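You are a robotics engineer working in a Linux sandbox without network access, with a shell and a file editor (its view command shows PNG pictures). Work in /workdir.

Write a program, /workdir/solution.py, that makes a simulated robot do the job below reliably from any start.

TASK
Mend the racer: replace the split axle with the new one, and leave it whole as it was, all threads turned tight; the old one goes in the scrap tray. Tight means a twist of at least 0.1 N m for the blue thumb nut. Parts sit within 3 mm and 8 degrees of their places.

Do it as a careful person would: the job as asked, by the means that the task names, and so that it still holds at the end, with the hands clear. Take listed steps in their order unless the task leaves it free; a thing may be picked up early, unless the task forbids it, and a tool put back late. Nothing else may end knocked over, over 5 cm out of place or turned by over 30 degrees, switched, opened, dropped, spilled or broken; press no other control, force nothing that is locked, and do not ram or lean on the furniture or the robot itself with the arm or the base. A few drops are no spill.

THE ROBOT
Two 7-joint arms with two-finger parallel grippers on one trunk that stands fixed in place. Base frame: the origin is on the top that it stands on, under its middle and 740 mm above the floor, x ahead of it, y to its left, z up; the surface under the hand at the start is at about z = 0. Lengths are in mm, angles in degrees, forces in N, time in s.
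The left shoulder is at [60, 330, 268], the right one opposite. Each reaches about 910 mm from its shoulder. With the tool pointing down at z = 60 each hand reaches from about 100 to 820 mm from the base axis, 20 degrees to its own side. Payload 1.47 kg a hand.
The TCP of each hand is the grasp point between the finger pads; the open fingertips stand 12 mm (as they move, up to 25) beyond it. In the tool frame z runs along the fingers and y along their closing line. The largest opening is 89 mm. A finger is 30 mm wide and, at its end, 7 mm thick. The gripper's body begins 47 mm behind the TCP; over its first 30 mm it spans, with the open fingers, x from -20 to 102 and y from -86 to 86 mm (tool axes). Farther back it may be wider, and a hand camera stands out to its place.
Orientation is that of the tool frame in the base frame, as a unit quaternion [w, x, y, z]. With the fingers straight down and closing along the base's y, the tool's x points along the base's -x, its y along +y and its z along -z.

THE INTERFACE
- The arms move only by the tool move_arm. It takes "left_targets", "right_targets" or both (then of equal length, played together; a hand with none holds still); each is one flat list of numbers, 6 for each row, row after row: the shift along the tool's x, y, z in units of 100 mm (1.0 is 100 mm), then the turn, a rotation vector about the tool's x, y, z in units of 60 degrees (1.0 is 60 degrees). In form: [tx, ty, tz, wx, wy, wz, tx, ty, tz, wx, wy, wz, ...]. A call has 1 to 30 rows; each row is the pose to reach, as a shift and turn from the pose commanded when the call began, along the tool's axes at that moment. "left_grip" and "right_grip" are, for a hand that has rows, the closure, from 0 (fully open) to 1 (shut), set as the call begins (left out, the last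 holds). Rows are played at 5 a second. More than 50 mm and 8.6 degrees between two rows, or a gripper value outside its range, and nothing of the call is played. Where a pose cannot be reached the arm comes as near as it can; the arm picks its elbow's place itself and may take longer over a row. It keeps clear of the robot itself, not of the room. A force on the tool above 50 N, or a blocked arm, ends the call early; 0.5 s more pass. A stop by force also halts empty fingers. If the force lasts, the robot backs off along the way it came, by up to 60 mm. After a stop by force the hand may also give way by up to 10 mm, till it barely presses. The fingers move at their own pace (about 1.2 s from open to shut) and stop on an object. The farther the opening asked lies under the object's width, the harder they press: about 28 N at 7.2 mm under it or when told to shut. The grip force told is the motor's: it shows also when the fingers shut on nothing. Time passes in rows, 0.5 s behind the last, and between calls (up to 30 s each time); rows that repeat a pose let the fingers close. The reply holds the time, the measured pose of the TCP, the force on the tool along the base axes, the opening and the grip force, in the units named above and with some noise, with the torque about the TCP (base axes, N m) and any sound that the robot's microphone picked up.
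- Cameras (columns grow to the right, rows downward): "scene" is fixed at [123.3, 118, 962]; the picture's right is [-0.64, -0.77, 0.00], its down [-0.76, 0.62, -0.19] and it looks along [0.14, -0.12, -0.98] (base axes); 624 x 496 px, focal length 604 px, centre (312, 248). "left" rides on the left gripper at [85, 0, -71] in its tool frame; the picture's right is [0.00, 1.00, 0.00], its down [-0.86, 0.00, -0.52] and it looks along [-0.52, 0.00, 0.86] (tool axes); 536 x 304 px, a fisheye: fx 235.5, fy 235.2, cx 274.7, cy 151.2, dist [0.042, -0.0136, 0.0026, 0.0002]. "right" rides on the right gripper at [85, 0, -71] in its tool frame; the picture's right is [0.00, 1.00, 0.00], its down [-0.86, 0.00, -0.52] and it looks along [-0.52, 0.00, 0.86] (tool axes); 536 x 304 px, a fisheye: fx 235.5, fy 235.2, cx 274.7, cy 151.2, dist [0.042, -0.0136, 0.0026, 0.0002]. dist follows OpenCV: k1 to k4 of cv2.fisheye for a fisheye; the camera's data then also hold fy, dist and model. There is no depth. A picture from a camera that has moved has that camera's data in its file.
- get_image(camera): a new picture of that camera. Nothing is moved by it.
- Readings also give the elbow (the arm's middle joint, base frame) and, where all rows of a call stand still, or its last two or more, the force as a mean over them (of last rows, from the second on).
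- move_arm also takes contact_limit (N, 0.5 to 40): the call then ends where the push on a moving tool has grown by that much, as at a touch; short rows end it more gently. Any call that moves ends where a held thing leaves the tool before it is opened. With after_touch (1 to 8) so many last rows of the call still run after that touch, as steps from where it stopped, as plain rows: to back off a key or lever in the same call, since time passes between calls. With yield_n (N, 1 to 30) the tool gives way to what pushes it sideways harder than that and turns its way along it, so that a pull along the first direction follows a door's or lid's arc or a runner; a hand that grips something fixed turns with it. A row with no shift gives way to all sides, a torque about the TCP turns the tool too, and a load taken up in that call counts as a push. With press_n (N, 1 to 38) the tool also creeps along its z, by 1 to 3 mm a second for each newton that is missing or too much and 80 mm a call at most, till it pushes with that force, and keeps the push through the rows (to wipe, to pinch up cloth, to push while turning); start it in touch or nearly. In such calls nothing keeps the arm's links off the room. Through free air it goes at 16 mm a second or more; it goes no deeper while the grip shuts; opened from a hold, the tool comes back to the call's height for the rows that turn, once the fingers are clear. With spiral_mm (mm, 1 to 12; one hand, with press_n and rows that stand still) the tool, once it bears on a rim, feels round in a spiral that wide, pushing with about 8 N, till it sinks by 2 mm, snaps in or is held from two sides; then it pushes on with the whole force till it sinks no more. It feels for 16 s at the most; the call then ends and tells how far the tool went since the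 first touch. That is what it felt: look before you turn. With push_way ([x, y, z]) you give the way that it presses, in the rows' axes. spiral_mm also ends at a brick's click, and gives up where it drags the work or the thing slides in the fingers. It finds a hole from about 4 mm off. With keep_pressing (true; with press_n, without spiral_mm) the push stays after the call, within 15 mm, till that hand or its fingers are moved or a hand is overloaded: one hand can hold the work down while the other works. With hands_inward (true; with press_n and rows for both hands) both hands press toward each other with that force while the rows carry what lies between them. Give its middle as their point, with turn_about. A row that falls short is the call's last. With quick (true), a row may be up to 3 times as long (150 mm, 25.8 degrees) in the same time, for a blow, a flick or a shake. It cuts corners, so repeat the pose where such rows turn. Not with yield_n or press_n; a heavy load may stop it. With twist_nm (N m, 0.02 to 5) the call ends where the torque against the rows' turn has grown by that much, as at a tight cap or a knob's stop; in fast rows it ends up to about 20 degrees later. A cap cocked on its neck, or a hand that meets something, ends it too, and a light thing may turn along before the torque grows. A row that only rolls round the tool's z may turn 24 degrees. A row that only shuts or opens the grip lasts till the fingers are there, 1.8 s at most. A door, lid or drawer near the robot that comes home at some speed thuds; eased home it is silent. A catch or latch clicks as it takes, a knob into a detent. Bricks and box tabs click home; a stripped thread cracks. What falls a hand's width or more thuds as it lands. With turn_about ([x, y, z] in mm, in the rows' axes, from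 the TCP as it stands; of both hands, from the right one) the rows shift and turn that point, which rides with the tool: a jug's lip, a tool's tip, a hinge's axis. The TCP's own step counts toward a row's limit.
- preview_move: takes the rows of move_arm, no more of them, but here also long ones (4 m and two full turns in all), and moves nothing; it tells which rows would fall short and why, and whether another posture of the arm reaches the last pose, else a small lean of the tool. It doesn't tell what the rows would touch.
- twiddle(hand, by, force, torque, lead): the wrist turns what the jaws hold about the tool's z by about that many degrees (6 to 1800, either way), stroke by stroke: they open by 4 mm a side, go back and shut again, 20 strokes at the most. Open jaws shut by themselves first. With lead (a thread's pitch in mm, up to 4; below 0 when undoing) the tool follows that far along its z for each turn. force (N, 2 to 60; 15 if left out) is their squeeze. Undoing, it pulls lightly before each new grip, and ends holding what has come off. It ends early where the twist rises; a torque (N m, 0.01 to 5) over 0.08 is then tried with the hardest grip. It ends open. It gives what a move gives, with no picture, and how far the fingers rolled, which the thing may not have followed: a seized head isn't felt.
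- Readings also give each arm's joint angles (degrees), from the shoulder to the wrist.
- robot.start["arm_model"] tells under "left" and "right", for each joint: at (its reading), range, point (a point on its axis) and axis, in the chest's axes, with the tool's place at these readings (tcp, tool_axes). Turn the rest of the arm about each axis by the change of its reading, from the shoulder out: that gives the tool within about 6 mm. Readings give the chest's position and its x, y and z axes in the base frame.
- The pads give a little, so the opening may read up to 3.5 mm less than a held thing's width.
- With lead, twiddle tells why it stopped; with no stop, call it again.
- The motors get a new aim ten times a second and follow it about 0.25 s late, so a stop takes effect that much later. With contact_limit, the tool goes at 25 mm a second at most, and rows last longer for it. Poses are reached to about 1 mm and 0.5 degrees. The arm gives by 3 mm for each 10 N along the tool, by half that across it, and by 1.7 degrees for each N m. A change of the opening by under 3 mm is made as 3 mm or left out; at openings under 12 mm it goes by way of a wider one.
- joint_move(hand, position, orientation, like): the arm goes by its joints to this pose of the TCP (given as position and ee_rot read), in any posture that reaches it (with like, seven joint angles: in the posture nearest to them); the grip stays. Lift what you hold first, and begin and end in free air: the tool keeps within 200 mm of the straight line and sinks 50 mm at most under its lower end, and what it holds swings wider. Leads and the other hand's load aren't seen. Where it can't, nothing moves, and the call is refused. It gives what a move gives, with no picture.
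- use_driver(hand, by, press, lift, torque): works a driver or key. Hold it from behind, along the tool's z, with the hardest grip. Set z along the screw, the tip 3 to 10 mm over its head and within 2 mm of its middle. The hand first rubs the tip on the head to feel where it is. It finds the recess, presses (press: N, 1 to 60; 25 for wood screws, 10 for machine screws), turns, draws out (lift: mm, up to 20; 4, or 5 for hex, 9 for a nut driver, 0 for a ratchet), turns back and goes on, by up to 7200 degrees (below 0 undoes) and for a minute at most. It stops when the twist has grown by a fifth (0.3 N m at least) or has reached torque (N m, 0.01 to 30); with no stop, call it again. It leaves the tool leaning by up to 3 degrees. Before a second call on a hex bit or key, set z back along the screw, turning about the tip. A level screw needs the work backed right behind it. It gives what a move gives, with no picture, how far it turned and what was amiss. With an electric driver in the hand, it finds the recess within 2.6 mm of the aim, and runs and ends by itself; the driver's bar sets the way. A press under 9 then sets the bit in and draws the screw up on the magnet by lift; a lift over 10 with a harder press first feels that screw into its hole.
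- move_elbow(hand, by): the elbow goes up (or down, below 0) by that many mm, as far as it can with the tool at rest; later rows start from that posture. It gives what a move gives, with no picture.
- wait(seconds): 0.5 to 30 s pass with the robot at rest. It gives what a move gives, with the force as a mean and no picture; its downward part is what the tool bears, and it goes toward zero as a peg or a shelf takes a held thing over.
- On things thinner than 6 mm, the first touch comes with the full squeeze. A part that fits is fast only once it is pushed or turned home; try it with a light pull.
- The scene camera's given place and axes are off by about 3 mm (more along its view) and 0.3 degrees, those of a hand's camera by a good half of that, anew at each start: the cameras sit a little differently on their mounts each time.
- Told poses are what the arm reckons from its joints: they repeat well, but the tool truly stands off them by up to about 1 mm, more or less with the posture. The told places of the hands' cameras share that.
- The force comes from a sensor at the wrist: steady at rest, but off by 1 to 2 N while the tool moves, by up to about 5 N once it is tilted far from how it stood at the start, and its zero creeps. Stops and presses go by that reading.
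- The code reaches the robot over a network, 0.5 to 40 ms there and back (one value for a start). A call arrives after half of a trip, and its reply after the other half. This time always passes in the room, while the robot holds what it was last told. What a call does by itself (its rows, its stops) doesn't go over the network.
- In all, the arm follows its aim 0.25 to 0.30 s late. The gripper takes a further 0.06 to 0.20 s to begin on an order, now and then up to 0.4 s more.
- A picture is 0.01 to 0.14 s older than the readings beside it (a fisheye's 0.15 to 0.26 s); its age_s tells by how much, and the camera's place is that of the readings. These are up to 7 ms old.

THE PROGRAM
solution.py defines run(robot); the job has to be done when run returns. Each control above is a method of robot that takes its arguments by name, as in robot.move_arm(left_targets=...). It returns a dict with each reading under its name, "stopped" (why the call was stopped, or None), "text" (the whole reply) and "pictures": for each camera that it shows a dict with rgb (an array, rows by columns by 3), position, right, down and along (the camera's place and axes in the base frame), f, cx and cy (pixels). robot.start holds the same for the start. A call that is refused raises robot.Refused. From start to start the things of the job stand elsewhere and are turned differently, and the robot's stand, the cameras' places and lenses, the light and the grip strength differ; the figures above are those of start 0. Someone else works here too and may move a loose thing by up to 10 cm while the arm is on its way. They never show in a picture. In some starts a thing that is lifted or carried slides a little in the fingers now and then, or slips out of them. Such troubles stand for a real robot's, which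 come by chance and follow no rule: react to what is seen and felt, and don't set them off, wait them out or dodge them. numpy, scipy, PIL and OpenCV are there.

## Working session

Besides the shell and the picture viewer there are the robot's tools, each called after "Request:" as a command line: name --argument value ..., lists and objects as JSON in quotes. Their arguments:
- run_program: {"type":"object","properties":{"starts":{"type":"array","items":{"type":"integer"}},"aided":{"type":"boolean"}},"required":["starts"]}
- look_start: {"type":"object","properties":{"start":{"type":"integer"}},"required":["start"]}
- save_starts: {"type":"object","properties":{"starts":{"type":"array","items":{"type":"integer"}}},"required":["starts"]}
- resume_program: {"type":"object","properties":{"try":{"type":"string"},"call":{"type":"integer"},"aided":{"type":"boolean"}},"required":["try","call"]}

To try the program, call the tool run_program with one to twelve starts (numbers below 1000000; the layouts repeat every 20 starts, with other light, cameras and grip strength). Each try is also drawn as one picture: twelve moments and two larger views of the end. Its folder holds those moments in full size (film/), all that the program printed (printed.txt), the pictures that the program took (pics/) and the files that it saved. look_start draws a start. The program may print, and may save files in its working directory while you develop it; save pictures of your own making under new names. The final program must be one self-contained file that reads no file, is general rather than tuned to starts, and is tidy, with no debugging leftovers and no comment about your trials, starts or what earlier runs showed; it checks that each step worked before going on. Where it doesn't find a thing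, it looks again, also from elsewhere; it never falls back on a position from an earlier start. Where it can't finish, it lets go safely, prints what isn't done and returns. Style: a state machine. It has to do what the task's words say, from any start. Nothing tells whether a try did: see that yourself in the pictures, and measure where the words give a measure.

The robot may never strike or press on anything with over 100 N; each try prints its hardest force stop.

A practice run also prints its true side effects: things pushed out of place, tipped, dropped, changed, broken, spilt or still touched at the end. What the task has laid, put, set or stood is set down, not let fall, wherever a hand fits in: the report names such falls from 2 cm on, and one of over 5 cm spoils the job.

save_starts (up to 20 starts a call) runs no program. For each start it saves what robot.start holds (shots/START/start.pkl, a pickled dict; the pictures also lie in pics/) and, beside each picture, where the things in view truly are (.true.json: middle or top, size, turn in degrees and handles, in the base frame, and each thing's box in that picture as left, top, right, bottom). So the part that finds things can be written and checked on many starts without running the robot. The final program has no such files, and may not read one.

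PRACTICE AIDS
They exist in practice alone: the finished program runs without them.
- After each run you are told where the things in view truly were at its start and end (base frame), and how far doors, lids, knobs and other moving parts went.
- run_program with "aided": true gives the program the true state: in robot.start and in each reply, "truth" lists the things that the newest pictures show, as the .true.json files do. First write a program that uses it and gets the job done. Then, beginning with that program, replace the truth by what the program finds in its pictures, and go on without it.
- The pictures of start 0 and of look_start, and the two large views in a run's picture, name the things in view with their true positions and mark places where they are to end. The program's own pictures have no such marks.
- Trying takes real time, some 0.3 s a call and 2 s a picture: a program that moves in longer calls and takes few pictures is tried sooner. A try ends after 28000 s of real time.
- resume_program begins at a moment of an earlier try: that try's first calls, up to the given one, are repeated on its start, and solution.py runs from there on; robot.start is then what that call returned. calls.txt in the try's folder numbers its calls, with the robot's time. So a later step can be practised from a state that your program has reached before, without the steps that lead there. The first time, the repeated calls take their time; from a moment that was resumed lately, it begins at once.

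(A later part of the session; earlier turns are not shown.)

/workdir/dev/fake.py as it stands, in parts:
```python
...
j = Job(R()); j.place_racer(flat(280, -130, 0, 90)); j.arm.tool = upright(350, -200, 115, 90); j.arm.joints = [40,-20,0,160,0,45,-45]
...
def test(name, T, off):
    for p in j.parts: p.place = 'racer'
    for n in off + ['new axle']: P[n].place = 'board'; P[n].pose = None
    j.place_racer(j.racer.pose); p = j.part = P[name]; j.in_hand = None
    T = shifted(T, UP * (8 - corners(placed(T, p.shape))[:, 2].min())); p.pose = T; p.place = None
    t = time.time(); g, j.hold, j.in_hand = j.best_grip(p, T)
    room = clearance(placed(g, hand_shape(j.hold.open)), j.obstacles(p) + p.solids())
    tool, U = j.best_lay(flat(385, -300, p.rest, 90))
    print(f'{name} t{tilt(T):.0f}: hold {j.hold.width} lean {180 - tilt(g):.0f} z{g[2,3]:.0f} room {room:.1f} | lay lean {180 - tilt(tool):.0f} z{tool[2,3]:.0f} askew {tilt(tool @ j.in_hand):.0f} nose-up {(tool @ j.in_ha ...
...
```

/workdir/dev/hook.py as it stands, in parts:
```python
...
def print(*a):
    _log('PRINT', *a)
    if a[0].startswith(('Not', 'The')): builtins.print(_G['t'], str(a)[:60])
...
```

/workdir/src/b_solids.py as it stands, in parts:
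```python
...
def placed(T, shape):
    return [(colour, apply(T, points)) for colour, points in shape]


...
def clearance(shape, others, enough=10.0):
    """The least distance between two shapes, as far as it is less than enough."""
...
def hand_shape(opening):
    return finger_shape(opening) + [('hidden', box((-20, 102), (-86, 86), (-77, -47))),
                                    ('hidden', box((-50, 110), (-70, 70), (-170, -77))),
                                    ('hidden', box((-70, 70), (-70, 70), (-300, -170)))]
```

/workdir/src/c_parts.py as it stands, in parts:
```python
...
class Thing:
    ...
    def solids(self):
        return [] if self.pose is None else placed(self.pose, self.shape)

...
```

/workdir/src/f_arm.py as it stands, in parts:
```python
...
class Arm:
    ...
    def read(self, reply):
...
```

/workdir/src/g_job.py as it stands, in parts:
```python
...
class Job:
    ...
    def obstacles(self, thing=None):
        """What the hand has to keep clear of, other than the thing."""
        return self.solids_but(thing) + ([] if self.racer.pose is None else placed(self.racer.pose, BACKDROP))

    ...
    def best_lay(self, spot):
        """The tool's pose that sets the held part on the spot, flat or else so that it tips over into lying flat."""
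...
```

```bash
cd /workdir; cat src/a_head.py src/b_solids.py src/f_arm.py; cat dev/hook.py
```

```text
"""Mend the toy racer: take it apart, swap the split axle for the new one, and build it up again.

The program is a state machine (class Job). Parts are located by fitting solid models to the hand
camera's pictures, and seated by touch. Lengths are in mm, angles in degrees, poses are 4 x 4 matrices.
"""
from collections import Counter

import cv2
import numpy as np
from scipy.optimize import nnls
from scipy.spatial import ConvexHull
from scipy.spatial.transform import Rotation

UP = np.array([0.0, 0.0, 1.0])


# ---------------------------------------------------------------------------------------------- poses

def pose(shift=(0, 0, 0), turn=(0, 0, 0)):
    """A pose from a shift and a rotation vector."""
    T = np.eye(4)
    T[:3, :3] = Rotation.from_rotvec(np.asarray(turn, float), degrees=True).as_matrix()
    T[:3, 3] = shift
    return T


def flat(x, y, z, yaw=0.0):
    return pose((x, y, z), (0, 0, yaw))


def inverse(T):
    return np.linalg.inv(T)


def apply(T, points):
    return np.asarray(points, float) @ T[:3, :3].T + T[:3, 3]


def turn_of(T):
    return Rotation.from_matrix(T[:3, :3]).as_rotvec(degrees=True)


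def shifted(T, shift):
    """The pose moved along the base axes."""
    return pose(shift) @ T


def at_height(T, z):
    return shifted(T, (0, 0, z - T[2, 3]))


def heading(T):
    return np.degrees(np.arctan2(T[1, 0], T[0, 0]))


def tilt(T):
    """The angle between the pose's z and straight up."""
    return np.degrees(np.arccos(np.clip(T[2, 2], -1, 1)))


def spun(T, axis, direction):
    """The pose turned about its own y (axis 1) or z (2) till the next axis points most nearly along the direction."""
    local = np.roll(direction @ T[:3, :3], -axis)
    return T @ pose(turn=np.eye(3)[axis] * np.degrees(np.arctan2(local[2], local[1])))


def wrap(angle, period=360.0):
    return (angle + period / 2) % period - period / 2


def gap(A, B):
    """Distance and angle between two poses."""
    return np.linalg.norm(A[:3, 3] - B[:3, 3]), np.linalg.norm(turn_of(inverse(A) @ B))


def apart(A, B):
    """Distance between two poses as seen from above."""
    return np.linalg.norm(A[:2, 3] - B[:2, 3])


# --------------------------------------------------------------------------------------------- shapes
# A shape is a list of convex solids (colour, corner points). x points to the racer's nose, z up.

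def prism(profile, ys):
    """An outline in (x, z), drawn out between two values of y."""
    return np.array([(x, y, z) for x, z in profile for y in ys], float)


def box(xs, ys, zs):
    return prism([(x, z) for x in xs for z in zs], ys)


def lathe(rings, x=0.0, sides=20):
    """A solid round an upright axis, from (radius, z) rings."""
    a = np.arange(sides) * 2 * np.pi / sides
    return np.vstack([np.c_[x + r * np.cos(a), r * np.sin(a), np.full(sides, z)] for r, z in rings])


def roller(rings):
    """A solid round the y axis, from (radius, y) rings."""
    return lathe(rings)[:, [0, 2, 1]]


def both_sides(colour, points):
    return [(colour, points), (colour, points * (1, -1, 1))]


def placed(T, shape):
    return [(colour, apply(T, points)) for colour, points in shape]


def corners(shape):
    return np.vstack([points for _, points in shape])


def middle(shape):
    return (corners(shape).min(0) + corners(shape).max(0)) / 2


def rise_over(shape, others):
    """How far a shape must rise to pass well over the others."""
    own, other = (np.array([(solid.min(0), solid.max(0)) for _, solid in solids]) for solids in (shape, others))
    low, high = own[:, None, 0], own[:, None, 1]
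    above = np.all((low < other[:, 1] + 15)[..., :2] & (high > other[:, 0] - 15)[..., :2], axis=2)
    return np.max(other[:, 1, 2] + 10 - low[..., 2], where=above, initial=-np.inf)


def clearance(shape, others, enough=10.0):
    """The least distance between two shapes, as far as it is less than enough."""
    for _, first in shape:
        low, high = first.min(0), first.max(0)
        for _, second in others:
            if np.all(second.min(0) < high + enough) and np.all(second.max(0) > low - enough):
                sums = np.repeat(1e3 * np.eye(2), (len(first), len(second)), axis=1)
                system = np.vstack([np.vstack([first - low, low - second]).T, sums])
                enough = min(enough, nnls(system, np.array([0, 0, 0, 1e3, 1e3]), maxiter=1000)[1])
    return enough


def fingertip(opening):
    """How far the fingertips stand beyond the TCP; the fingers swing on 55 mm links."""
    return np.sqrt(55.0 ** 2 - (opening / 2 - 9.0) ** 2) - 29.7


def finger_shape(opening):
    """The fingers and their links in the tool frame, a little oversize."""
    y, z = opening / 2, fingertip(opening)
    blade = np.vstack([box((-16, 16), (y - 1, y + 8), (z + 1,)), box((-17, 17), (y - 1, y + 15), (z - 45,))])
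    link = np.vstack([box((-17, 17), (y + 3, y + 28), (z - 36,)), box((-17, 17), (max(y - 5, 0), y + 62), (z - 72,))])
    return both_sides('hidden', blade) + both_sides('hidden', link)


def hand_shape(opening):
    return finger_shape(opening) + [('hidden', box((-20, 102), (-86, 86), (-77, -47))),
                                    ('hidden', box((-50, 110), (-70, 70), (-170, -77))),
                                    ('hidden', box((-70, 70), (-70, 70), (-300, -170)))]


# ------------------------------------------------------------------------------------------------ arms

POSTURE = [55, -25, -25, 145, -10, 60, -90]     # the right arm's joints, with the elbow up and to its own side


class Trouble(Exception):
    """A step went wrong in a way that another attempt may mend."""


def upright(x, y, z, yaw):
    """The tool pointing down, its camera side toward the heading yaw."""
    return flat(x, y, z, yaw) @ pose(turn=(180, 0, 0))


class Arm:
    """One arm. Every move starts from the measured pose, so that small offsets don't add up."""

    def __init__(self, robot, side):
        self.robot, self.side = robot, side
        self.shoulder = np.array(robot.start['arm_model'][side]['point'][0][:2])
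        self.read(robot.start)

    def read(self, reply):
        w, x, y, z = reply[self.side + '_ee_rot']
        self.tool = pose(reply[self.side + '_position'], Rotation.from_quat([x, y, z, w]).as_rotvec(degrees=True))
        self.force = np.array(reply.get(self.side + '_mean force', reply[self.side + '_ft_force']))
        self.twist = reply[self.side + '_moment'][2]
        self.opening = reply[self.side + '_opening']
        self.grip_force = reply[self.side + '_finger_force']
        self.joints = reply[self.side + '_joint angles']

    def targets(self, rows):
        return {self.side + '_targets': (np.array(rows, float) / (100, 100, 100, 60, 60, 60)).ravel().tolist()}

    def play(self, rows, rest=0, opening=None, **options):
        """Play rows of shift and turn, then rest; tells whether they ran to their end."""
        if opening is not None:
            options[self.side + '_grip'] = float(np.clip(1 - opening / OPEN, 0, 1))
        reply = self.robot.move_arm(**self.targets(rows + rows[-1:] * rest), **options)
        self.read(reply)
        return not reply['stopped']

    def swing_to(self, target):
        """By how much the arm swings about its shoulder on the way to the pose."""
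        now, then = (complex(*(T[:2, 3] - self.shoulder)) for T in (self.tool, target))
        return np.angle(then / now, deg=True)

    def wrist_at(self, target):
        """About the last joint's angle at the pose; for a small change it never goes the long way round."""
        way = inverse(self.tool) @ target
        change = np.degrees(np.arctan2(way[1, 0] - way[0, 1], way[0, 0] + way[1, 1])) + self.swing_to(target)
        return self.joints[6] + change if abs(change) < 25 else wrap(self.joints[6] + change)

    def cramp(self, target):
        """How much too near the shoulder the pose brings the wrist."""
        return max(0.0, 205 - np.linalg.norm(apply(target, (0, 0, -247)) - (*self.shoulder, 268)))

    def path(self, target, step, turn=8.0):
        """Poses in the tool's frame that lead straight to the target, rolling the way the wrist has room for."""
        roll = self.wrist_at(target) - self.joints[6] - self.swing_to(target)
        way = inverse(self.tool) @ target
        lean = turn_of(way @ pose(turn=(0, 0, -roll)))
        count = int(max(np.linalg.norm(way[:3, 3]) / step, np.hypot(roll, np.linalg.norm(lean)) / turn)) + 1
        return [pose(way[:3, 3] * s, lean * s) @ pose(turn=(0, 0, roll * s)) for s in np.linspace(0, 1, count + 1)]

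    def reaches(self, target):
        rows = [(*T[:3, 3], *turn_of(T)) for T in self.path(target, 100, 30)[1:]]
        verdict = self.robot.preview_move(**self.targets(rows)).get(self.side + ' hand would fall short') or ''
        return str(len(rows)) not in verdict.split('(')[0].replace(',', ' ').split()

    def move(self, target, step=30.0, rest=0, **options):
        """Go straight to the pose; tells whether nothing stopped it."""
        path = self.path(target, step)
        for first in range(0, len(path) - 1, 21):
            legs = [inverse(path[first]) @ T for T in path[first + 1:first + 22]]
            if not self.play([(*T[:3, 3], *turn_of(T)) for T in legs], rest * (first + 22 >= len(path)), **options):
                return False
        return True

    def go(self, target, **options):
        """Move through free air."""
        if not self.move(target, **options):
            raise Trouble('the arm was stopped on its way')
        distance, angle = gap(self.tool, target)
        if distance > 8 or angle > 5:
            raise Trouble('the arm fell short')

    def settle(self, target):
        """Come to rest on the pose; the joints stick a little, so what is left is made up in part steps."""
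        if gap(self.tool, target)[0] > 1:
            self.go(target, step=15, rest=2)
        for _ in range(4):
            if apart(self.tool, target) < 0.4:
                return
            self.play([(*0.6 * (inverse(self.tool) @ target)[:2, 3], 0, 0, 0, 0)], rest=2)

    def rise(self, by, step=15.0, **options):
        self.go(shifted(self.tool, (0, 0, by)), step=step, **options)

    def fingers(self, opening):
        self.play([np.zeros(6)], opening=opening)

    def roll(self, angle, advance=0.0, rate=23.0, **options):
        """Turn about the tool's z, clockwise from above, and advance along it."""
        shares = np.linspace(0, 1, int(abs(angle) / rate) + 2)[1:]
        return self.play([(0, 0, advance * s, 0, 0, angle * s) for s in shares], **options)

    def is_contorted(self):
        return not (5 < self.joints[0] < 110 and -75 < self.joints[2] < 50)

    def straighten(self):
        """High over the table, go by the joints back into the working posture, the tool pointing down."""
        self.move(at_height(self.tool, max(self.tool[2, 3], 330)))
        if self.tool[2, 3] < 200:
            raise Trouble('the arm cannot rise')
        position = np.clip(self.tool[:3, 3], (260, -330, 330), (330, 100, 380)).tolist()
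        self.read(self.robot.joint_move(hand=self.side, position=position, orientation=[0, 0, 1, 0], like=POSTURE))

    def has(self, hold):
        """Whether the fingers press on something as wide as the hold."""
        return self.grip_force > 4 and -5.5 < self.opening - hold.width < 3




# ===== dev hook =====
import pickle, traceback, builtins
_LOG = open('log.txt', 'w')
def _log(*a): _LOG.write(' '.join(str(x) for x in a) + '\n'); _LOG.flush()
_G = dict(t=0, state='', n=0, truth=None, calls=0)
def print(*a):
    _log('PRINT', *a)
    if a[0].startswith(('Not', 'The')): builtins.print(_G['t'], str(a)[:60])
def _six(T): return np.round(np.r_[T[:3, 3], turn_of(T)], 1).tolist()
class _Robot:
    def __init__(self, robot): self._r = robot; self.start = robot.start; self.Refused = robot.Refused
    def __getattr__(self, name):
        def call(**kw):
            r = getattr(self._r, name)(**kw); _G['calls'] += 1
            if name == 'preview_move': _log('    preview', len(kw.get('right_targets', [])) // 6, r['text'][:200].replace('\n', ' '))
            if 'truth' in r and name == 'get_image': _G['truth'] = r['truth']
            if 'right_position' in r:
                _G['t'] = r['time_s']
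                rows = kw.get('right_targets', [])
                o = {k: (round(v, 2) if isinstance(v, float) else v) for k, v in kw.items() if not k.endswith('targets')}
                extra = [l[:150] for l in r['text'].split('\n') if not l.startswith(('left', 'right_', 'time_s', 'chest', 'stops so', 'right joints allow'))]
                last = np.round(np.array(rows[-6:]) * (100, 100, 100, 60, 60, 60), 1).tolist() if rows else ''
                _log(f"  #{_G['calls']} {r['time_s']} {name[:5]} {len(rows)//6} {last} {o or ''} -> {r['right_position']} F{r.get('right_mean force', r['right_ft_force'])} Mz {r['right_moment'][2]} o{r['right_opening']} J{np.round(r['right_joint angles']).astype(int).tolist()}", extra or '')
            return r
        return call
_Shot = Shot.__init__
def _shot(self, picture, camera, fingers=()):
    _Shot(self, picture, camera, fingers)
    job = _G['job']; self.n = _G['n']; _G['n'] += 1
    if SAVE: pickle.dump(dict(pic=picture, camera=camera, fingers=list(fingers), tool=job.arm.tool, opening=job.arm.opening, truth=_G['truth'], state=_G['state'], t=_G['t'], in_hand=job.in_hand,
        part=job.part and job.part.name, things={p.name: (p.pose, getattr(p, 'place', None)) for p in job.parts + [job.racer, job.tray]}), open(f's{self.n:03d}.pkl', 'wb'))
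    T = [f"{t['name'].split()[-1] if 'axle' not in t['name'] else t['name'].split()[0]}{tuple(int(v) for v in t['centre'])}y{t['yaw']:.0f}t{t['tilt']}" for t in (_G['truth'] or []) if 'centre' in t and any(k in t['name'] for k in ('nut', 'wing', 'body', 'axle', 'chassis', 'tray', 'board'))]
    _log(f"  #{_G['calls']} SHOT {self.n}", *T)
Shot.__init__ = _shot
_fit = fit
def fit(shots, shape, guess, *a, **k):
    T, ag, M = _fit(shots, shape, guess, *a, **k)
    names = ['axle' if 'axle' in p.name else 'nut' if 'nut' in p.name else p.name for p in _G['job'].parts + [_G['job'].racer, _G['job'].tray] if p.shape is shape] or ['held']
    if not _G.get('quiet'): _log('    fit', names[0], [s.n for s in shots], 'at', _six(T), 'moved', _six(inverse(guess) @ T), f'agree {ag:.2f}', _six(M) if k.get('calibrate') else '')
    return T, ag, M
def _wrap(name):
    f = getattr(Job, name)
    def g(self):
        _G['state'] = name; _log('STATE', name, self.part and self.part.name, self.goal, _G['t'], '#', _G['calls'])
        if name in KEEP: pickle.dump(_dump(self), open(f"job{_G['calls']}.pkl", 'wb'))
        return f(self)
    g.__name__ = name; setattr(Job, name, g)
def _dump(job):
    return dict(mount=job.mount, things={p.name: (p.pose, getattr(p, 'place', None)) for p in job.parts + [job.racer, job.tray]}, spots={p.name: T for p, T in job.spots.items()},
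                loose=[p.name for p in job.loose_nuts], wide=[s.n for s in job.wide_shots])
DROP = 0.3; SEED = 0
SAVE = True; KEEP = ('inspect',)
for _n in STATES: _wrap(_n)
_hunt = hunt
def hunt(shots, part, *a):
    _G['quiet'] = True; T, ag = _hunt(shots, part, *a); _G['quiet'] = False
    key = 'nut' if 'nut' in part.name else part.name; c = apply(T, middle(part.shape))
    tr = sorted([t for t in (_G['truth'] or []) if key in t['name'] and 'centre' in t], key=lambda t: np.linalg.norm(c - t['centre']))[:1]
    _log('    HUNT', part.name, [s.n for s in shots], c.round(1).tolist(), f'h{heading(T):.0f} t{tilt(T):.0f} agree {ag:.2f}', 'true', [(t['centre'], t['yaw'], t['tilt']) for t in tr])
    return T, ag
_easiest = Job.easiest
def _e(self, options, others):
    b = _easiest(self, options, others); T = b[0]
    if _G['state'] != 'x': _log('    EASY', T[:3, 3].round().tolist(), f'lean {180 - tilt(T):.0f} z{T[:3, 2].round(2).tolist()} w{b[1].width} room {clearance(placed(T, hand_shape(b[1].open)), others):.1f} wrist {self.arm.wrist_at(T):.0f}')
    return b
Job.easiest = _e
_play = Arm.play
def _p(self, rows, rest=0, opening=None, **o):
    job = _G['job']; rnd = _G['rnd']
    if opening is not None and job.hold is not None and opening == job.hold.shut: _G['drop'] = None
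    if job.in_hand is not None and job.part.place is None and _G['state'] in ('lay_aside', 'scrap', 'seat') and not o and opening is None:
        if _G.get('drop') is None:
            n = _G['drops'][job.part.name, job.goal]
            _G['drop'] = _G['t'] + rnd.uniform(0.3, 5.0) if rnd.random() < DROP * (n < 1) else 1e9
        k = max(int((_G['drop'] - _G['t']) / 0.2), 0)
        if k < len(rows):
            _G['drop'] = 1e9; _G['drops'][job.part.name, job.goal] += 1
            P = [np.eye(4)] + [pose(r[:3], r[3:]) for r in rows]
            if k: _play(self, rows[:k])
            _log('DROP', job.part.name, job.goal, (self.tool[:3, 3] - job.racer.pose[:3, 3]).round().tolist())
            _play(self, [(*T[:3, 3], *turn_of(T)) for T in (inverse(P[k]) @ Q for Q in P[k + 1:k + 4])], 1, min(job.hold.width + 8, OPEN))
            _play(self, [np.zeros(6)], 0, job.hold.shut)
            return False
    return _play(self, rows, rest, opening, **o)
Arm.play = _p
def run(robot):
    _G['rnd'] = np.random.default_rng(int(robot.start['pictures']['right']['rgb'].sum()) + SEED); _G['drops'] = Counter()
    job = _G['job'] = Job(_Robot(robot))
    try: job.run()
    except Exception: builtins.print(traceback.format_exc()[-1500:]); _log(traceback.format_exc())
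```

```bash
cd /workdir; cat src/d_vision.py src/e_search.py
```

```text
# --------------------------------------------------------------------------------------------- vision

BOARD_RGB = np.array([146.0, 123.0, 95.0], np.float32)
COLOURS = ['green', 'blue', 'red', 'dark', 'white', 'yellow', 'hidden']     # the most telling first
PLANAR = (6, 6, 0, 0, 0, 6)             # spreads of shift and turn for a thing that lies flat
AFLOAT = (6, 6, 6, 0, 0, 6)             # the same with its height in doubt
TUMBLED = (6, 6, 6, 8, 8, 8)            # for one that lies anyhow
MOUNT = (3, 3, 3, 0.4, 0.4, 0.4)        # and for the camera on its mount


def ramp(values, low, high):
    return np.clip((values - low) / (high - low), 0, 1)


def sample(image, pixels):
    xy = np.asarray(pixels, np.float32)
    return cv2.remap(image, xy[..., 0], xy[..., 1], cv2.INTER_LINEAR)


def balanced(rgb):
    """The picture with its colour cast and exposure evened out on the brown board."""
    rgb = rgb.astype(np.float32)
    r, g, b = np.moveaxis(rgb, 2, 0)
    board = (r > 60) & (r - b > 0.17 * r) & (r - b < 0.55 * r) & (g - b > 0.3 * (r - b)) & (r > g)
    if board.sum() < 2000:
        return rgb
    return rgb * BOARD_RGB / np.median(rgb[board], axis=0)


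def colour_maps(rgb):
    """For each colour of the kit, how well each pixel matches it (0 to 1)."""
    r, g, b = np.moveaxis(cv2.GaussianBlur(rgb, (0, 0), 0.6), 2, 0)
    maps = {'green': ramp((g - np.maximum(r, b)) / (g + 15), 0.05, 0.2),
            'blue': ramp((b - np.maximum(r, g)) / (b + 15), 0.18, 0.33),
            'red': ramp((r - np.maximum(g, b)) / (r + 15), 0.3, 0.48),
            'yellow': ramp((np.minimum(r, g) - b) / (r + 15), 0.28, 0.42)}
    warm = ramp((r - b) / (r + 15), 0.05, 0.2)
    grey = (1 - warm) * (1 - maps['green']) * (1 - maps['blue'])
    light = ramp((r + g + b) / 3, 65, 115)
    maps.update(white=grey * light, dark=grey * (1 - light), board=warm * (1 - maps['red']) * (1 - maps['yellow']))
    return maps


def told_camera(picture):
    T = pose(picture['position'])
    T[:3, :3] = Rotation.from_matrix(np.c_[picture['right'], picture['down'], picture['along']]).as_matrix()
    return T


class Shot:
    """One picture: its colours, its camera, and the robot's own fingers, which hide a part of it."""

    def __init__(self, picture, camera, fingers=()):
        self.camera, self.fingers = camera, list(fingers)
        self.focal = np.array([picture['f'], picture.get('fy', picture['f'])])
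        self.centre = np.array([picture['cx'], picture['cy']]) - 0.5
        self.dist = picture['dist'] if picture.get('model') == 'fisheye' else None
        self.rgb = balanced(picture['rgb'])
        self.maps = colour_maps(self.rgb)
        self.frame = np.zeros(self.rgb.shape[:2], np.float32)
        self.frame[2:-2, 2:-2] = 1
        if self.dist is not None:
            rows, columns = np.indices(self.frame.shape)
            self.frame[np.hypot(columns - self.centre[0], rows - self.centre[1]) > 1.1 * self.focal[0]] = 0
            self.frame[-20:] = 0

    def pixels(self, points, camera=None):
        q = apply(inverse(self.camera if camera is None else camera), points)
        if self.dist is None:
            return self.centre + self.focal * q[..., :2] / q[..., 2:]
        radius = np.linalg.norm(q[..., :2], axis=-1, keepdims=True) + 1e-9
        angle = np.arctan2(radius, q[..., 2:])
        bent = angle * (1 + sum(k * angle ** (2 * i + 2) for i, k in enumerate(self.dist)))
        return self.centre + self.focal * bent * q[..., :2] / radius

    def cast(self, points, z):
        """Where the lines of sight through the points meet the level plane at z."""
        eye = self.camera[:3, 3]
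        return eye[:2] + (points[:, :2] - eye[:2]) * (eye[2] - z) / np.maximum(eye[2] - points[:, 2:], 5.0)

    def first_hits(self, points, solids):
        """For each point, the number of the solid that its line of sight meets first (one more for none)."""
        eye = self.camera[:3, 3]
        depths = [np.full(len(points), 1e6) for _ in range(len(solids) + 1)]
        for i, (_, solid) in enumerate(solids):
            planes = ConvexHull(solid).equations
            slopes = (points - eye) @ planes[:, :3].T + 1e-12
            crossings = -(planes[:, :3] @ eye + planes[:, 3]) / slopes
            enter = np.where(slopes < 0, crossings, 0).max(axis=1)
            leave = np.where(slopes > 0, crossings, np.inf).min(axis=1)
            depths[i] = np.where(enter < leave, enter, np.inf)
        return np.argmin(depths, axis=0)

    def visible(self, solids=()):
        """The pixels that neither the fingers nor these solids cover."""
        seen = self.frame.copy()
        for _, solid in self.fingers + list(solids):
            cv2.fillConvexPoly(seen, cv2.convexHull(self.pixels(solid).round().astype(np.int32)), 0)
        return seen


def outline(shot, solids, others):
    """Where the solids should show a change of colour: rows of solid, corner, next corner and fraction."""
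    z = corners(solids)[:, 2].mean()
    marks, spots, normals = [], [], []
    for i, (colour, solid) in enumerate(solids):
        if colour in ('hidden', 'yellow'):
            continue
        shadow = shot.cast(solid, z)
        ring = cv2.convexHull(shadow.astype(np.float32), returnPoints=False)[:, 0]
        for a, b in zip(ring, np.roll(ring, -1)):
            along = shadow[b] - shadow[a]
            length = np.linalg.norm(along)
            count = int(length / 2 + 0.6)
            for fraction in (np.arange(count) + 0.5) / max(count, 1):
                marks.append((i, a, b, fraction))
                spots.append((*(shadow[a] + fraction * along), z))
                normals.append((along[1] / length, -along[0] / length, 0))
    scene = solids + list(others) + shot.fingers
    colours = np.array([colour for colour, _ in scene] + [''])
    spots, normals = np.array(spots), np.array(normals)
    inner, outer = shot.first_hits(np.vstack([spots - normals, spots + 1.2 * normals]), scene).reshape(2, -1)
    return [mark for mark, i, o in zip(marks, inner, outer) if i == mark[0] and colours[o] not in (colours[i], 'hidden')]


def match_edges(shot, solids, marks, reach):
    """Seek each outline point across its edge: points, normals, pixels found, and how sure each one is."""
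    starts, ends = (np.array([solids[m[0]][1][m[k]] for m in marks]) for k in (1, 2))
    points = starts + np.array([m[3] for m in marks])[:, None] * (ends - starts)
    expected = shot.pixels(points)
    along = shot.pixels(points + 0.01 * (ends - starts)) - expected
    normals = np.c_[along[:, 1], -along[:, 0]] / np.linalg.norm(along, axis=1, keepdims=True)
    middles = shot.pixels(np.array([solid.mean(0) for _, solid in solids]))[[m[0] for m in marks]]
    normals *= np.sign(np.sum(normals * (expected - middles), axis=1, keepdims=True))

    offsets = np.arange(-reach - 2.5, reach + 2.6, 0.5)
    lines = expected[:, None] + offsets[:, None] * normals[:, None]
    colours = np.array([solids[m[0]][0] for m in marks])
    match = np.zeros(lines.shape[:2], np.float32)
    for colour in set(colours):
        match[colours == colour] = sample(shot.maps[colour], lines[colours == colour])
    kernel = np.r_[np.ones(5), 0, -np.ones(5)][None] / 5
    drop = cv2.filter2D(match, -1, kernel)[:, 5:-5]
    best = np.argmax(drop - 0.15 * (offsets[5:-5] / reach) ** 2, axis=1)
    index = np.arange(len(marks))
    sure = ramp(drop[index, best], 0.15, 0.5)

    window = best[:, None] + np.arange(11)
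    rgb = sample(shot.rgb, lines)[index[:, None], window]
    contrast = rgb[:, :1] - rgb[:, -1:]
    inside = np.sum((rgb - rgb[:, -1:]) * contrast, axis=2) / (np.sum(contrast ** 2, axis=2) + 1e-6)
    offset = offsets[best + 5] + 0.5 * np.sum(np.clip(inside, 0, 1) - 0.5, axis=1)
    in_view = sample(shot.frame, lines)[index[:, None], window].min(axis=1) > 0.9
    found = expected + offset[:, None] * normals
    return points[in_view], normals[in_view], found[in_view], sure[in_view]


def fit(shots, shape, guess, spread=PLANAR, others=(), calibrate=False, reaches=(12, 8, 5, 3, 2), within=2.0):
    """Move a shape from its guessed pose till its outline lies on the pictures' edges.

    spread tells how far it may shift and turn along its own axes (0: not at all). With calibrate the
    camera's mount is fitted too. Gives the pose, the share of the outline that agrees to within so many
    pixels, and the mount's change.
    """
    spreads = np.r_[spread, MOUNT if calibrate else np.zeros(6)]
    free = np.flatnonzero(spreads)
    x = np.zeros(12)
    cameras = [shot.camera for shot in shots]
    agreement = 0.0

    def misses(x, edges):
        T, mount = guess @ pose(x[:3], x[3:6]), pose(x[6:9], x[9:])
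        return np.concatenate([np.sum((shot.pixels(apply(T, own), camera @ mount) - found) * normals, axis=1)
                               for shot, camera, own, normals, found, _ in edges])

    for reach in reaches:
        T = guess @ pose(x[:3], x[3:6])
        solids, edges = placed(T, shape), []
        for shot, camera in zip(shots, cameras):
            marks = outline(shot, solids, others)
            if marks:
                points, *rest = match_edges(shot, solids, marks, reach)
                edges.append((shot, camera, apply(inverse(T), points), *rest))
        sure = np.concatenate([edge[-1] for edge in edges] + [[]])
        if sure.sum() < 8:
            return guess, 0.0, np.eye(4)
        for _ in range(4):
            miss = misses(x, edges)
            slopes = np.array([(misses(x + 0.05 * np.eye(12)[k], edges) - miss) / 0.05 for k in free]).T
            weights = sure / 3 / (1 + (miss / (0.35 * reach)) ** 2)
            normal = slopes.T @ (slopes * weights[:, None]) + np.diag(spreads[free] ** -2.0)
            x[free] -= np.linalg.solve(normal, slopes.T @ (weights * miss) + x[free] / spreads[free] ** 2)
        agreement = float(np.mean(sure * (np.abs(misses(x, edges)) < within)))
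        for shot, camera in zip(shots, cameras):
            shot.camera = camera @ pose(x[6:9], x[9:])
    return guess @ pose(x[:3], x[3:6]), agreement, pose(x[6:9], x[9:])


class Plan:
    """A shot redrawn as a square plan of the level plane at z."""

    def __init__(self, shot, centre, half, z, step):
        self.shot, self.z, self.step = shot, z, step
        self.size = 2 * int(half / step) + 1
        self.low = np.asarray(centre, float)[:2] - step * (self.size // 2)

    def place(self, rows, columns):
        return np.stack([self.low[0] + columns * self.step, self.low[1] + rows * self.step, self.z + 0 * rows], axis=-1)

    def view(self, images):
        pixels = self.shot.pixels(self.place(*np.indices((self.size, self.size))))
        return np.dstack([sample(image, pixels) for image in images])

    def cover(self, image, solids, value):
        """Paint the ground under the solids."""
        for _, solid in solids:
            cv2.fillConvexPoly(image, cv2.convexHull(((solid[:, :2] - self.low) / self.step).round().astype(np.int32)), value)
        return image

    def stencil(self, solids, colours):
        """Weights that reward each colour where the solids show it, and punish it right around them."""
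        painted = np.zeros((self.size, self.size), np.uint8)
        for colour, solid in sorted(solids, key=lambda item: item[1][:, 2].max()):
            cells = (self.shot.cast(solid, self.z) - self.low) / self.step
            label = colours.index(colour) + 1 if colour in colours else 255
            cv2.fillConvexPoly(painted, cv2.convexHull((cells * 16).round().astype(np.int32)), label, shift=4)
        layers, total = [], 0.0
        for label in range(1, len(colours) + 1):
            inside = (painted == label).astype(np.float32)
            around = cv2.dilate(inside, np.ones((9, 9), np.uint8)) * (painted == 0)
            weight = np.sqrt(inside.sum())
            layers.append(weight * (inside / max(inside.sum(), 1) - around / max(around.sum(), 1)))
            total += weight
        return np.dstack(layers).astype(np.float32) / np.float32(total)


def search(shot, thing, centre, half, others, allowed):
    """Allowed poses at which the thing may lie flat within a square about the centre, the likeliest first."""
    colours = [c for c in COLOURS[:5] if c in dict(thing.shape)][:4]
    step = np.clip(thing.radius / 25, 1.5, 4.0)
    level = thing.rest + corners(thing.shape)[:, 2].mean()
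    near = Plan(shot, centre, thing.radius + 10 * step, level, step)
    wide = Plan(shot, centre, thing.radius + 10 * step + half, level, step)
    visible = shot.visible(others)
    image = wide.view([shot.maps[colour] * visible for colour in colours])
    yaws = np.arange(0, max(thing.period, 1), 7.5)
    stencils = [near.stencil(placed(flat(*centre[:2], thing.rest, yaw), thing.shape), colours) for yaw in yaws]
    scores = np.array([cv2.matchTemplate(image, stencil, cv2.TM_CCORR) for stencil in stencils])
    best, found = scores.max(axis=0), []
    while len(found) < 4 and best.max() > 0.35:
        row, column = np.unravel_index(np.argmax(best), best.shape)
        x, y, _ = wide.place(row + near.size // 2, column + near.size // 2)
        guess = flat(x, y, thing.rest, yaws[np.argmax(scores[:, row, column])])
        if allowed(guess):
            T, agreement, _ = fit([shot], thing.shape, guess, thing.spread(PLANAR), others)
            found.append((best[row, column] + agreement, T))
        cv2.circle(best, (int(column), int(row)), int(thing.radius / step), 0, -1)
    return sorted(found, key=lambda item: -item[0])


def skin(shape, random, count=240):
    """Points spread over the outside of a shape, more densely on its rarer colours: places, normals and colours."""
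    hulls = [ConvexHull(solid) for _, solid in shape]
    places, normals, colours = [], [], []
    for (colour, solid), hull in zip(shape, hulls):
        faces = solid[hull.simplices]
        areas = np.linalg.norm(np.cross(faces[:, 1] - faces[:, 0], faces[:, 2] - faces[:, 0]), axis=1)
        picks = random.choice(len(faces), int(hull.area / 4), p=areas / areas.sum())
        points = np.einsum('ij,ijk->ik', random.dirichlet((1, 1, 1), len(picks)), faces[picks])
        outward = hull.equations[picks, :3]
        probes = np.c_[points + 0.5 * outward, np.ones(len(picks))]
        bare = np.all([(probes @ other.equations.T).max(axis=1) > 0 for other in hulls], axis=0)
        places.append(points[bare])
        normals.append(outward[bare])
        colours += [COLOURS.index(colour)] * bare.sum()
    odds = np.bincount(colours)[colours] ** -0.6
    picks = random.choice(len(colours), count, replace=False, p=odds / odds.sum())
    return np.vstack(places)[picks], np.vstack(normals)[picks], np.array(colours)[picks]


class Evidence:
    """For each colour and pixel of a shot, how much it speaks for or against a thing of that colour besides the others."""

    def __init__(self, shot, others):
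        self.shot = shot
        labels = np.full(shot.frame.shape, 255, np.uint8)
        for colour, solid in sorted(others, key=lambda item: item[1][:, 2].max()):
            cv2.fillConvexPoly(labels, cv2.convexHull(shot.pixels(solid).round().astype(np.int32)), COLOURS.index(colour))
        visible = shot.visible()
        seen = np.array([shot.maps[colour] for colour in COLOURS[:-1]])
        known = np.array([cv2.dilate(np.float32(labels == i), np.ones((3, 3))) for i in range(len(seen))])
        window = (int(100 * shot.focal[0] / shot.camera[2, 3]),) * 2
        bare_table = cv2.blur(shot.maps['white'] * visible, window) > 0.45 * cv2.blur(visible, window)
        known[COLOURS.index('white'), bare_table] = 1
        as_expected = np.minimum((seen * known).sum(axis=0), 1)
        maps = (seen * (1 - known) - (1 - seen) * (1 - 0.6 * as_expected)) * visible
        self.maps = np.array([cv2.GaussianBlur(image, (0, 0), 1.0) for image in maps])

    def at(self, points, colours):
        columns, rows = np.moveaxis(self.shot.pixels(points).round().astype(int), -1, 0)
        return self.maps[colours, rows.clip(0, self.maps.shape[1] - 1), columns.clip(0, self.maps.shape[2] - 1)]


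def hunt(shots, part, centre, half, others):
    """The pose of a part that lies anyhow in a square about the centre, and the share of its outline that agrees.

    Random poses on the patches of its main colour are bred toward a match with the shots; the best ones are fitted.
    """
    random = np.random.default_rng(0)
    places, normals, colours = skin(part.shape, random)
    places = places - middle(part.shape)
    views = [Evidence(shot, others) for shot in shots]

    def rate(turns, shifts):
        matrices = turns.as_matrix()
        points = places @ matrices.transpose(0, 2, 1) + shifts[:, None]
        scores = 0.03 * np.minimum(points[..., 2].min(axis=1), 0)
        for view in views:
            sight = np.einsum('kij,ki->kj', matrices, view.shot.camera[:3, 3] - shifts)
            facing = np.maximum(sight @ normals.T, 0) / np.linalg.norm(sight, axis=1, keepdims=True)
            scores += 4 * np.mean(facing * view.at(points, colours), axis=1) / len(views)
        return scores

    count, brood, main = 6000, 24, colours.min()
    grid = np.mgrid[-half:half:3, -half:half:3, 6:110:5].reshape(3, -1).T + (*centre[:2], 0)
    odds = np.mean([np.maximum(view.at(grid, main), 0) for view in views], axis=0) ** 6 + 1e-9
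    level = Rotation.from_euler('xz', random.integers(0, (4, 360), (count, 2)) * (90, 1), degrees=True)
    turns = Rotation.from_rotvec(random.normal(size=(count, 3)) * random.choice((0, 0.3, 1), (count, 1))) * level
    shifts = grid[random.choice(len(grid), count, p=odds / odds.sum())] - turns.apply(random.choice(places[colours == main], count))
    scores = rate(turns, shifts)
    arms = 2 * np.sqrt(places.var(axis=0).sum() - places.var(axis=0))
    for size, reach in zip(np.linspace(90, 24, 12).astype(int), np.geomspace(8, 1.5, 12)):
        parents = np.argsort(-scores)[:size].repeat(brood)
        steps = random.normal(0, reach, (len(parents), 6)) * random.integers(0, 2, (len(parents), 6))
        steps[::brood] = 0
        turns, shifts = turns[parents] * Rotation.from_rotvec(steps[:, 3:] / arms), shifts[parents] + steps[:, :3]
        scores = rate(turns, shifts)
        best = np.arange(size) * brood + scores.reshape(size, brood).argmax(axis=1)
        turns, shifts, scores = turns[best], shifts[best], scores[best]

    guesses, found = [], []
    for i in np.argsort(-scores):
        for flip in (0, 180):
            T = pose(shifts[i], turns[i].as_rotvec(degrees=True)) @ pose(turn=(flip, 0, 0)) @ pose(-middle(part.shape))
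            if len(guesses) < 6 and not any(part.is_near(T, other, 8, 20) for other in guesses):
                guesses.append(T)
                T, agreement, _ = fit(shots, part.shape, T, part.spread(TUMBLED), others, reaches=(8, 5, 3, 3, 2))
                closeness = fit(shots, part.shape, T, part.spread(TUMBLED), others, reaches=(2,), within=0.5)[1]
                score = rate(Rotation.from_matrix([T[:3, :3]]), apply(T, [middle(part.shape)]))[0]
                found.append((score + agreement + 2 * closeness, T, agreement * (score > 0)))
    return max(found, key=lambda item: item[0])[1:]
```

```bash
cd /workdir; sed -n 258,285p src/g_job.py; python dev/fake.py
```

```text
                cost += 5 * (4 - room) + 100 * (room < 0.1)
            if cost < least and not self.arm.reaches(tool):
                cost += 200
            if cost < least:
                best, least = (tool, hold, *rest), cost
        return best

    def best_grip(self, part, T):
        """The tool's pose, the hold and the part's pose in the tool frame, to take a loose part that lies at T."""
        points, options = corners(part.shape), []
        ground = min(apply(T, points)[:, 2].min(), BOARD) + 1
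        for hold in part.holds:
            hand = corners(hand_shape(hold.width))
            for swing in np.arange(-180, 180, 7.5):
                for side in (0, 180):
                    tool = T @ hold.frame @ pose(turn=(0, swing, 0)) @ flat(0, 0, 0, side) @ hold.tool
                    if tilt(tool) < 125:
                        continue
                    too_low = max(0, ground - apply(tool, hand)[:, 2].min())
                    tool = shifted(tool, UP * too_low)
                    in_hand = inverse(tool) @ T
                    if part.axis == 1:
                        in_hand = spun(in_hand, 1, -UP)
                    down = righting(in_hand)
                    cost = awkwardness(in_hand, down, overhang(hand, apply(in_hand, points), down))
                    cost += 0.6 * np.degrees(np.arccos(down[2])) + too_low ** 2 + 20 * (hold.width != part.holds[0].width)
                    options.append((cost, tool, hold, in_hand))
        return self.easiest(options, self.obstacles(part) + placed(T, part.shape))
wing t180: hold 23.6 lean 38 z40 room 0.0 | lay lean 74 z61 askew 69 nose-up 0.93 yaw -120 0.1s
wing t180: hold 23.6 lean 38 z40 room 0.0 | lay lean 74 z61 askew 69 nose-up 0.93 yaw -120 0.1s
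wing t180: hold 23.6 lean 38 z40 room 0.0 | lay lean 74 z61 askew 69 nose-up 0.93 yaw -120 0.1s
wing t168: hold 56.2 lean 33 z37 room 0.0 | lay lean 82 z57 askew 53 nose-up -0.80 yaw 30 0.1s
wing t90: hold 15 lean 0 z79 room 7.5 | lay lean 40 z67 askew 50 nose-up 0.00 yaw -0 0.0s
wing t90: hold 23.6 lean 52 z71 room 7.5 | lay lean 16 z51 askew 21 nose-up 0.36 yaw 90 0.1s
wing t0: hold 56.2 lean 0 z32 room 0.0 | lay lean 0 z32 askew 0 nose-up 0.00 yaw 90 0.1s
body t0: hold 16.6 lean 0 z53 room 1.3 | lay lean 0 z53 askew 0 nose-up -0.00 yaw 90 0.1s
body t0: hold 53.8 lean 0 z32 room 7.4 | lay lean 0 z32 askew 0 nose-up -0.00 yaw 90 0.0s
body t90: hold 18 lean 0 z63 room 7.5 | lay lean 26 z61 askew 64 nose-up 0.00 yaw 90 0.0s
body t150: hold 53.8 lean 37 z50 room 0.0 | lay lean 82 z88 askew 76 nose-up 0.97 yaw 90 0.1s
rear nut t90: hold 25.3 lean 22 z40 room 7.5 | lay lean 25 z41 askew 43 nose-up 0.00 yaw 150 0.1s
rear nut t0: hold 25.3 lean 0 z36 room 7.5 | lay lean 0 z36 askew 0 nose-up 0.00 yaw -90 0.1s
rear nut t0: hold 25.3 lean 30 z40 room 1.0 | lay lean 30 z40 askew 0 nose-up 0.00 yaw -60 0.4s
new axle t90: hold 35.6 lean 22 z91 room 7.5 | lay lean 68 z33 askew 0 nose-up 0.00 yaw 150 0.1s
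new axle t0: hold 75.4 lean 0 z36 room 5.6 | lay lean 0 z36 askew 0 nose-up 0.00 yaw 90 0.1s
new axle t0: hold 75.4 lean 15 z35 room 5.6 | lay lean 0 z36 askew 0 nose-up -0.00 yaw -90 0.1s
```

```bash
cd /workdir; cat >> dev/fake.py <<'EOF'
EOF
python - <<'EOF'
import re
s=open('/workdir/dev/fake.py').read()
s=s.replace("    tool, U = j.best_lay(","    hs = placed(g, hand_shape(j.hold.open))\n    if room < 0.5: print('   hits', [(i, 'self' if k >= len(j.obstacles(p)) else 'other', o[0], o[1].mean(0).round().tolist()) for i, h in enumerate(hs) for k, o in enumerate(j.obstacles(p) + p.solids()) if clearance([h], [o]) < 0.3])\n    tool, U = j.best_lay(")
open('/workdir/dev/fake.py','w').write(s)
EOF
python dev/fake.py
```

```text
   hits [(4, 'other', 'green', [302.0, -137.0, 44.0]), (4, 'other', 'white', [280.0, -72.0, 28.0]), (4, 'other', 'dark', [306.0, -72.0, 28.0]), (4, 'other', 'yellow', [311.0, -72.0, 28.0]), (4, 'other', 'hidden', [825.0, -130.0, 30.0])]
wing t180: hold 23.6 lean 38 z40 room 0.0 | lay lean 74 z61 askew 69 nose-up 0.93 yaw -120 0.1s
   hits [(4, 'other', 'hidden', [825.0, -130.0, 30.0])]
wing t180: hold 23.6 lean 38 z40 room 0.0 | lay lean 74 z61 askew 69 nose-up 0.93 yaw -120 0.1s
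   hits [(2, 'other', 'hidden', [825.0, -130.0, 30.0]), (3, 'other', 'hidden', [825.0, -130.0, 30.0]), (4, 'other', 'hidden', [825.0, -130.0, 30.0]), (4, 'other', 'hidden', [843.0, -130.0, 60.0]), (4, 'other', 'hidden', [861.0, -130.0, 95.0]), (5, 'other', 'hidden', [825.0, -130.0, 30.0]), (5, 'other', 'hidden', [843.0, -130.0, 60.0]), (5, 'other', 'hidden', [861.0, -130.0, 95.0]), (5, 'other', 'hidden', [882.0, -130.0, 134.0]), (6, 'other', 'hidden', [861.0, -130.0, 95.0]), (6, 'other', 'hidden', [882.0, -130.0, 134.0])]
wing t180: hold 23.6 lean 38 z40 room 0.0 | lay lean 74 z61 askew 69 nose-up 0.93 yaw -120 0.1s
   hits [(4, 'other', 'hidden', [825.0, -130.0, 30.0])]
wing t168: hold 56.2 lean 33 z37 room 0.0 | lay lean 82 z57 askew 53 nose-up -0.80 yaw 30 0.1s
wing t90: hold 15 lean 0 z79 room 7.5 | lay lean 40 z67 askew 50 nose-up 0.00 yaw -0 0.0s
wing t90: hold 23.6 lean 52 z71 room 7.5 | lay lean 16 z51 askew 21 nose-up 0.36 yaw 90 0.1s
   hits [(1, 'other', 'dark', [309.0, -192.0, 28.0]), (3, 'other', 'green', [280.0, -147.0, 47.0]), (3, 'other', 'green', [295.0, -190.0, 58.0])]
wing t0: hold 56.2 lean 0 z32 room 0.0 | lay lean 0 z32 askew 0 nose-up 0.00 yaw 90 0.1s
body t0: hold 16.6 lean 0 z53 room 1.3 | lay lean 0 z53 askew 0 nose-up -0.00 yaw 90 0.1s
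body t0: hold 53.8 lean 0 z32 room 7.4 | lay lean 0 z32 askew 0 nose-up -0.00 yaw 90 0.0s
body t90: hold 18 lean 0 z63 room 7.5 | lay lean 26 z61 askew 64 nose-up 0.00 yaw 90 0.0s
   hits [(3, 'other', 'dark', [295.0, -130.0, 28.0]), (3, 'other', 'dark', [280.0, -96.0, 51.0]), (4, 'other', 'dark', [280.0, -130.0, 21.0]), (4, 'other', 'dark', [295.0, -130.0, 28.0]), (4, 'other', 'dark', [280.0, -96.0, 51.0]), (4, 'other', 'dark', [306.0, -72.0, 28.0])]
body t150: hold 53.8 lean 37 z50 room 0.0 | lay lean 82 z88 askew 76 nose-up 0.97 yaw 90 0.1s
rear nut t90: hold 25.3 lean 22 z40 room 7.5 | lay lean 25 z41 askew 43 nose-up 0.00 yaw 150 0.1s
rear nut t0: hold 25.3 lean 0 z36 room 7.5 | lay lean 0 z36 askew 0 nose-up 0.00 yaw -90 0.1s
rear nut t0: hold 25.3 lean 30 z40 room 1.0 | lay lean 30 z40 askew 0 nose-up 0.00 yaw -60 0.4s
new axle t90: hold 35.6 lean 22 z91 room 7.5 | lay lean 68 z33 askew 0 nose-up 0.00 yaw 150 0.1s
new axle t0: hold 75.4 lean 0 z36 room 5.6 | lay lean 0 z36 askew 0 nose-up 0.00 yaw 90 0.1s
new axle t0: hold 75.4 lean 15 z35 room 5.6 | lay lean 0 z36 askew 0 nose-up -0.00 yaw -90 0.1s
```

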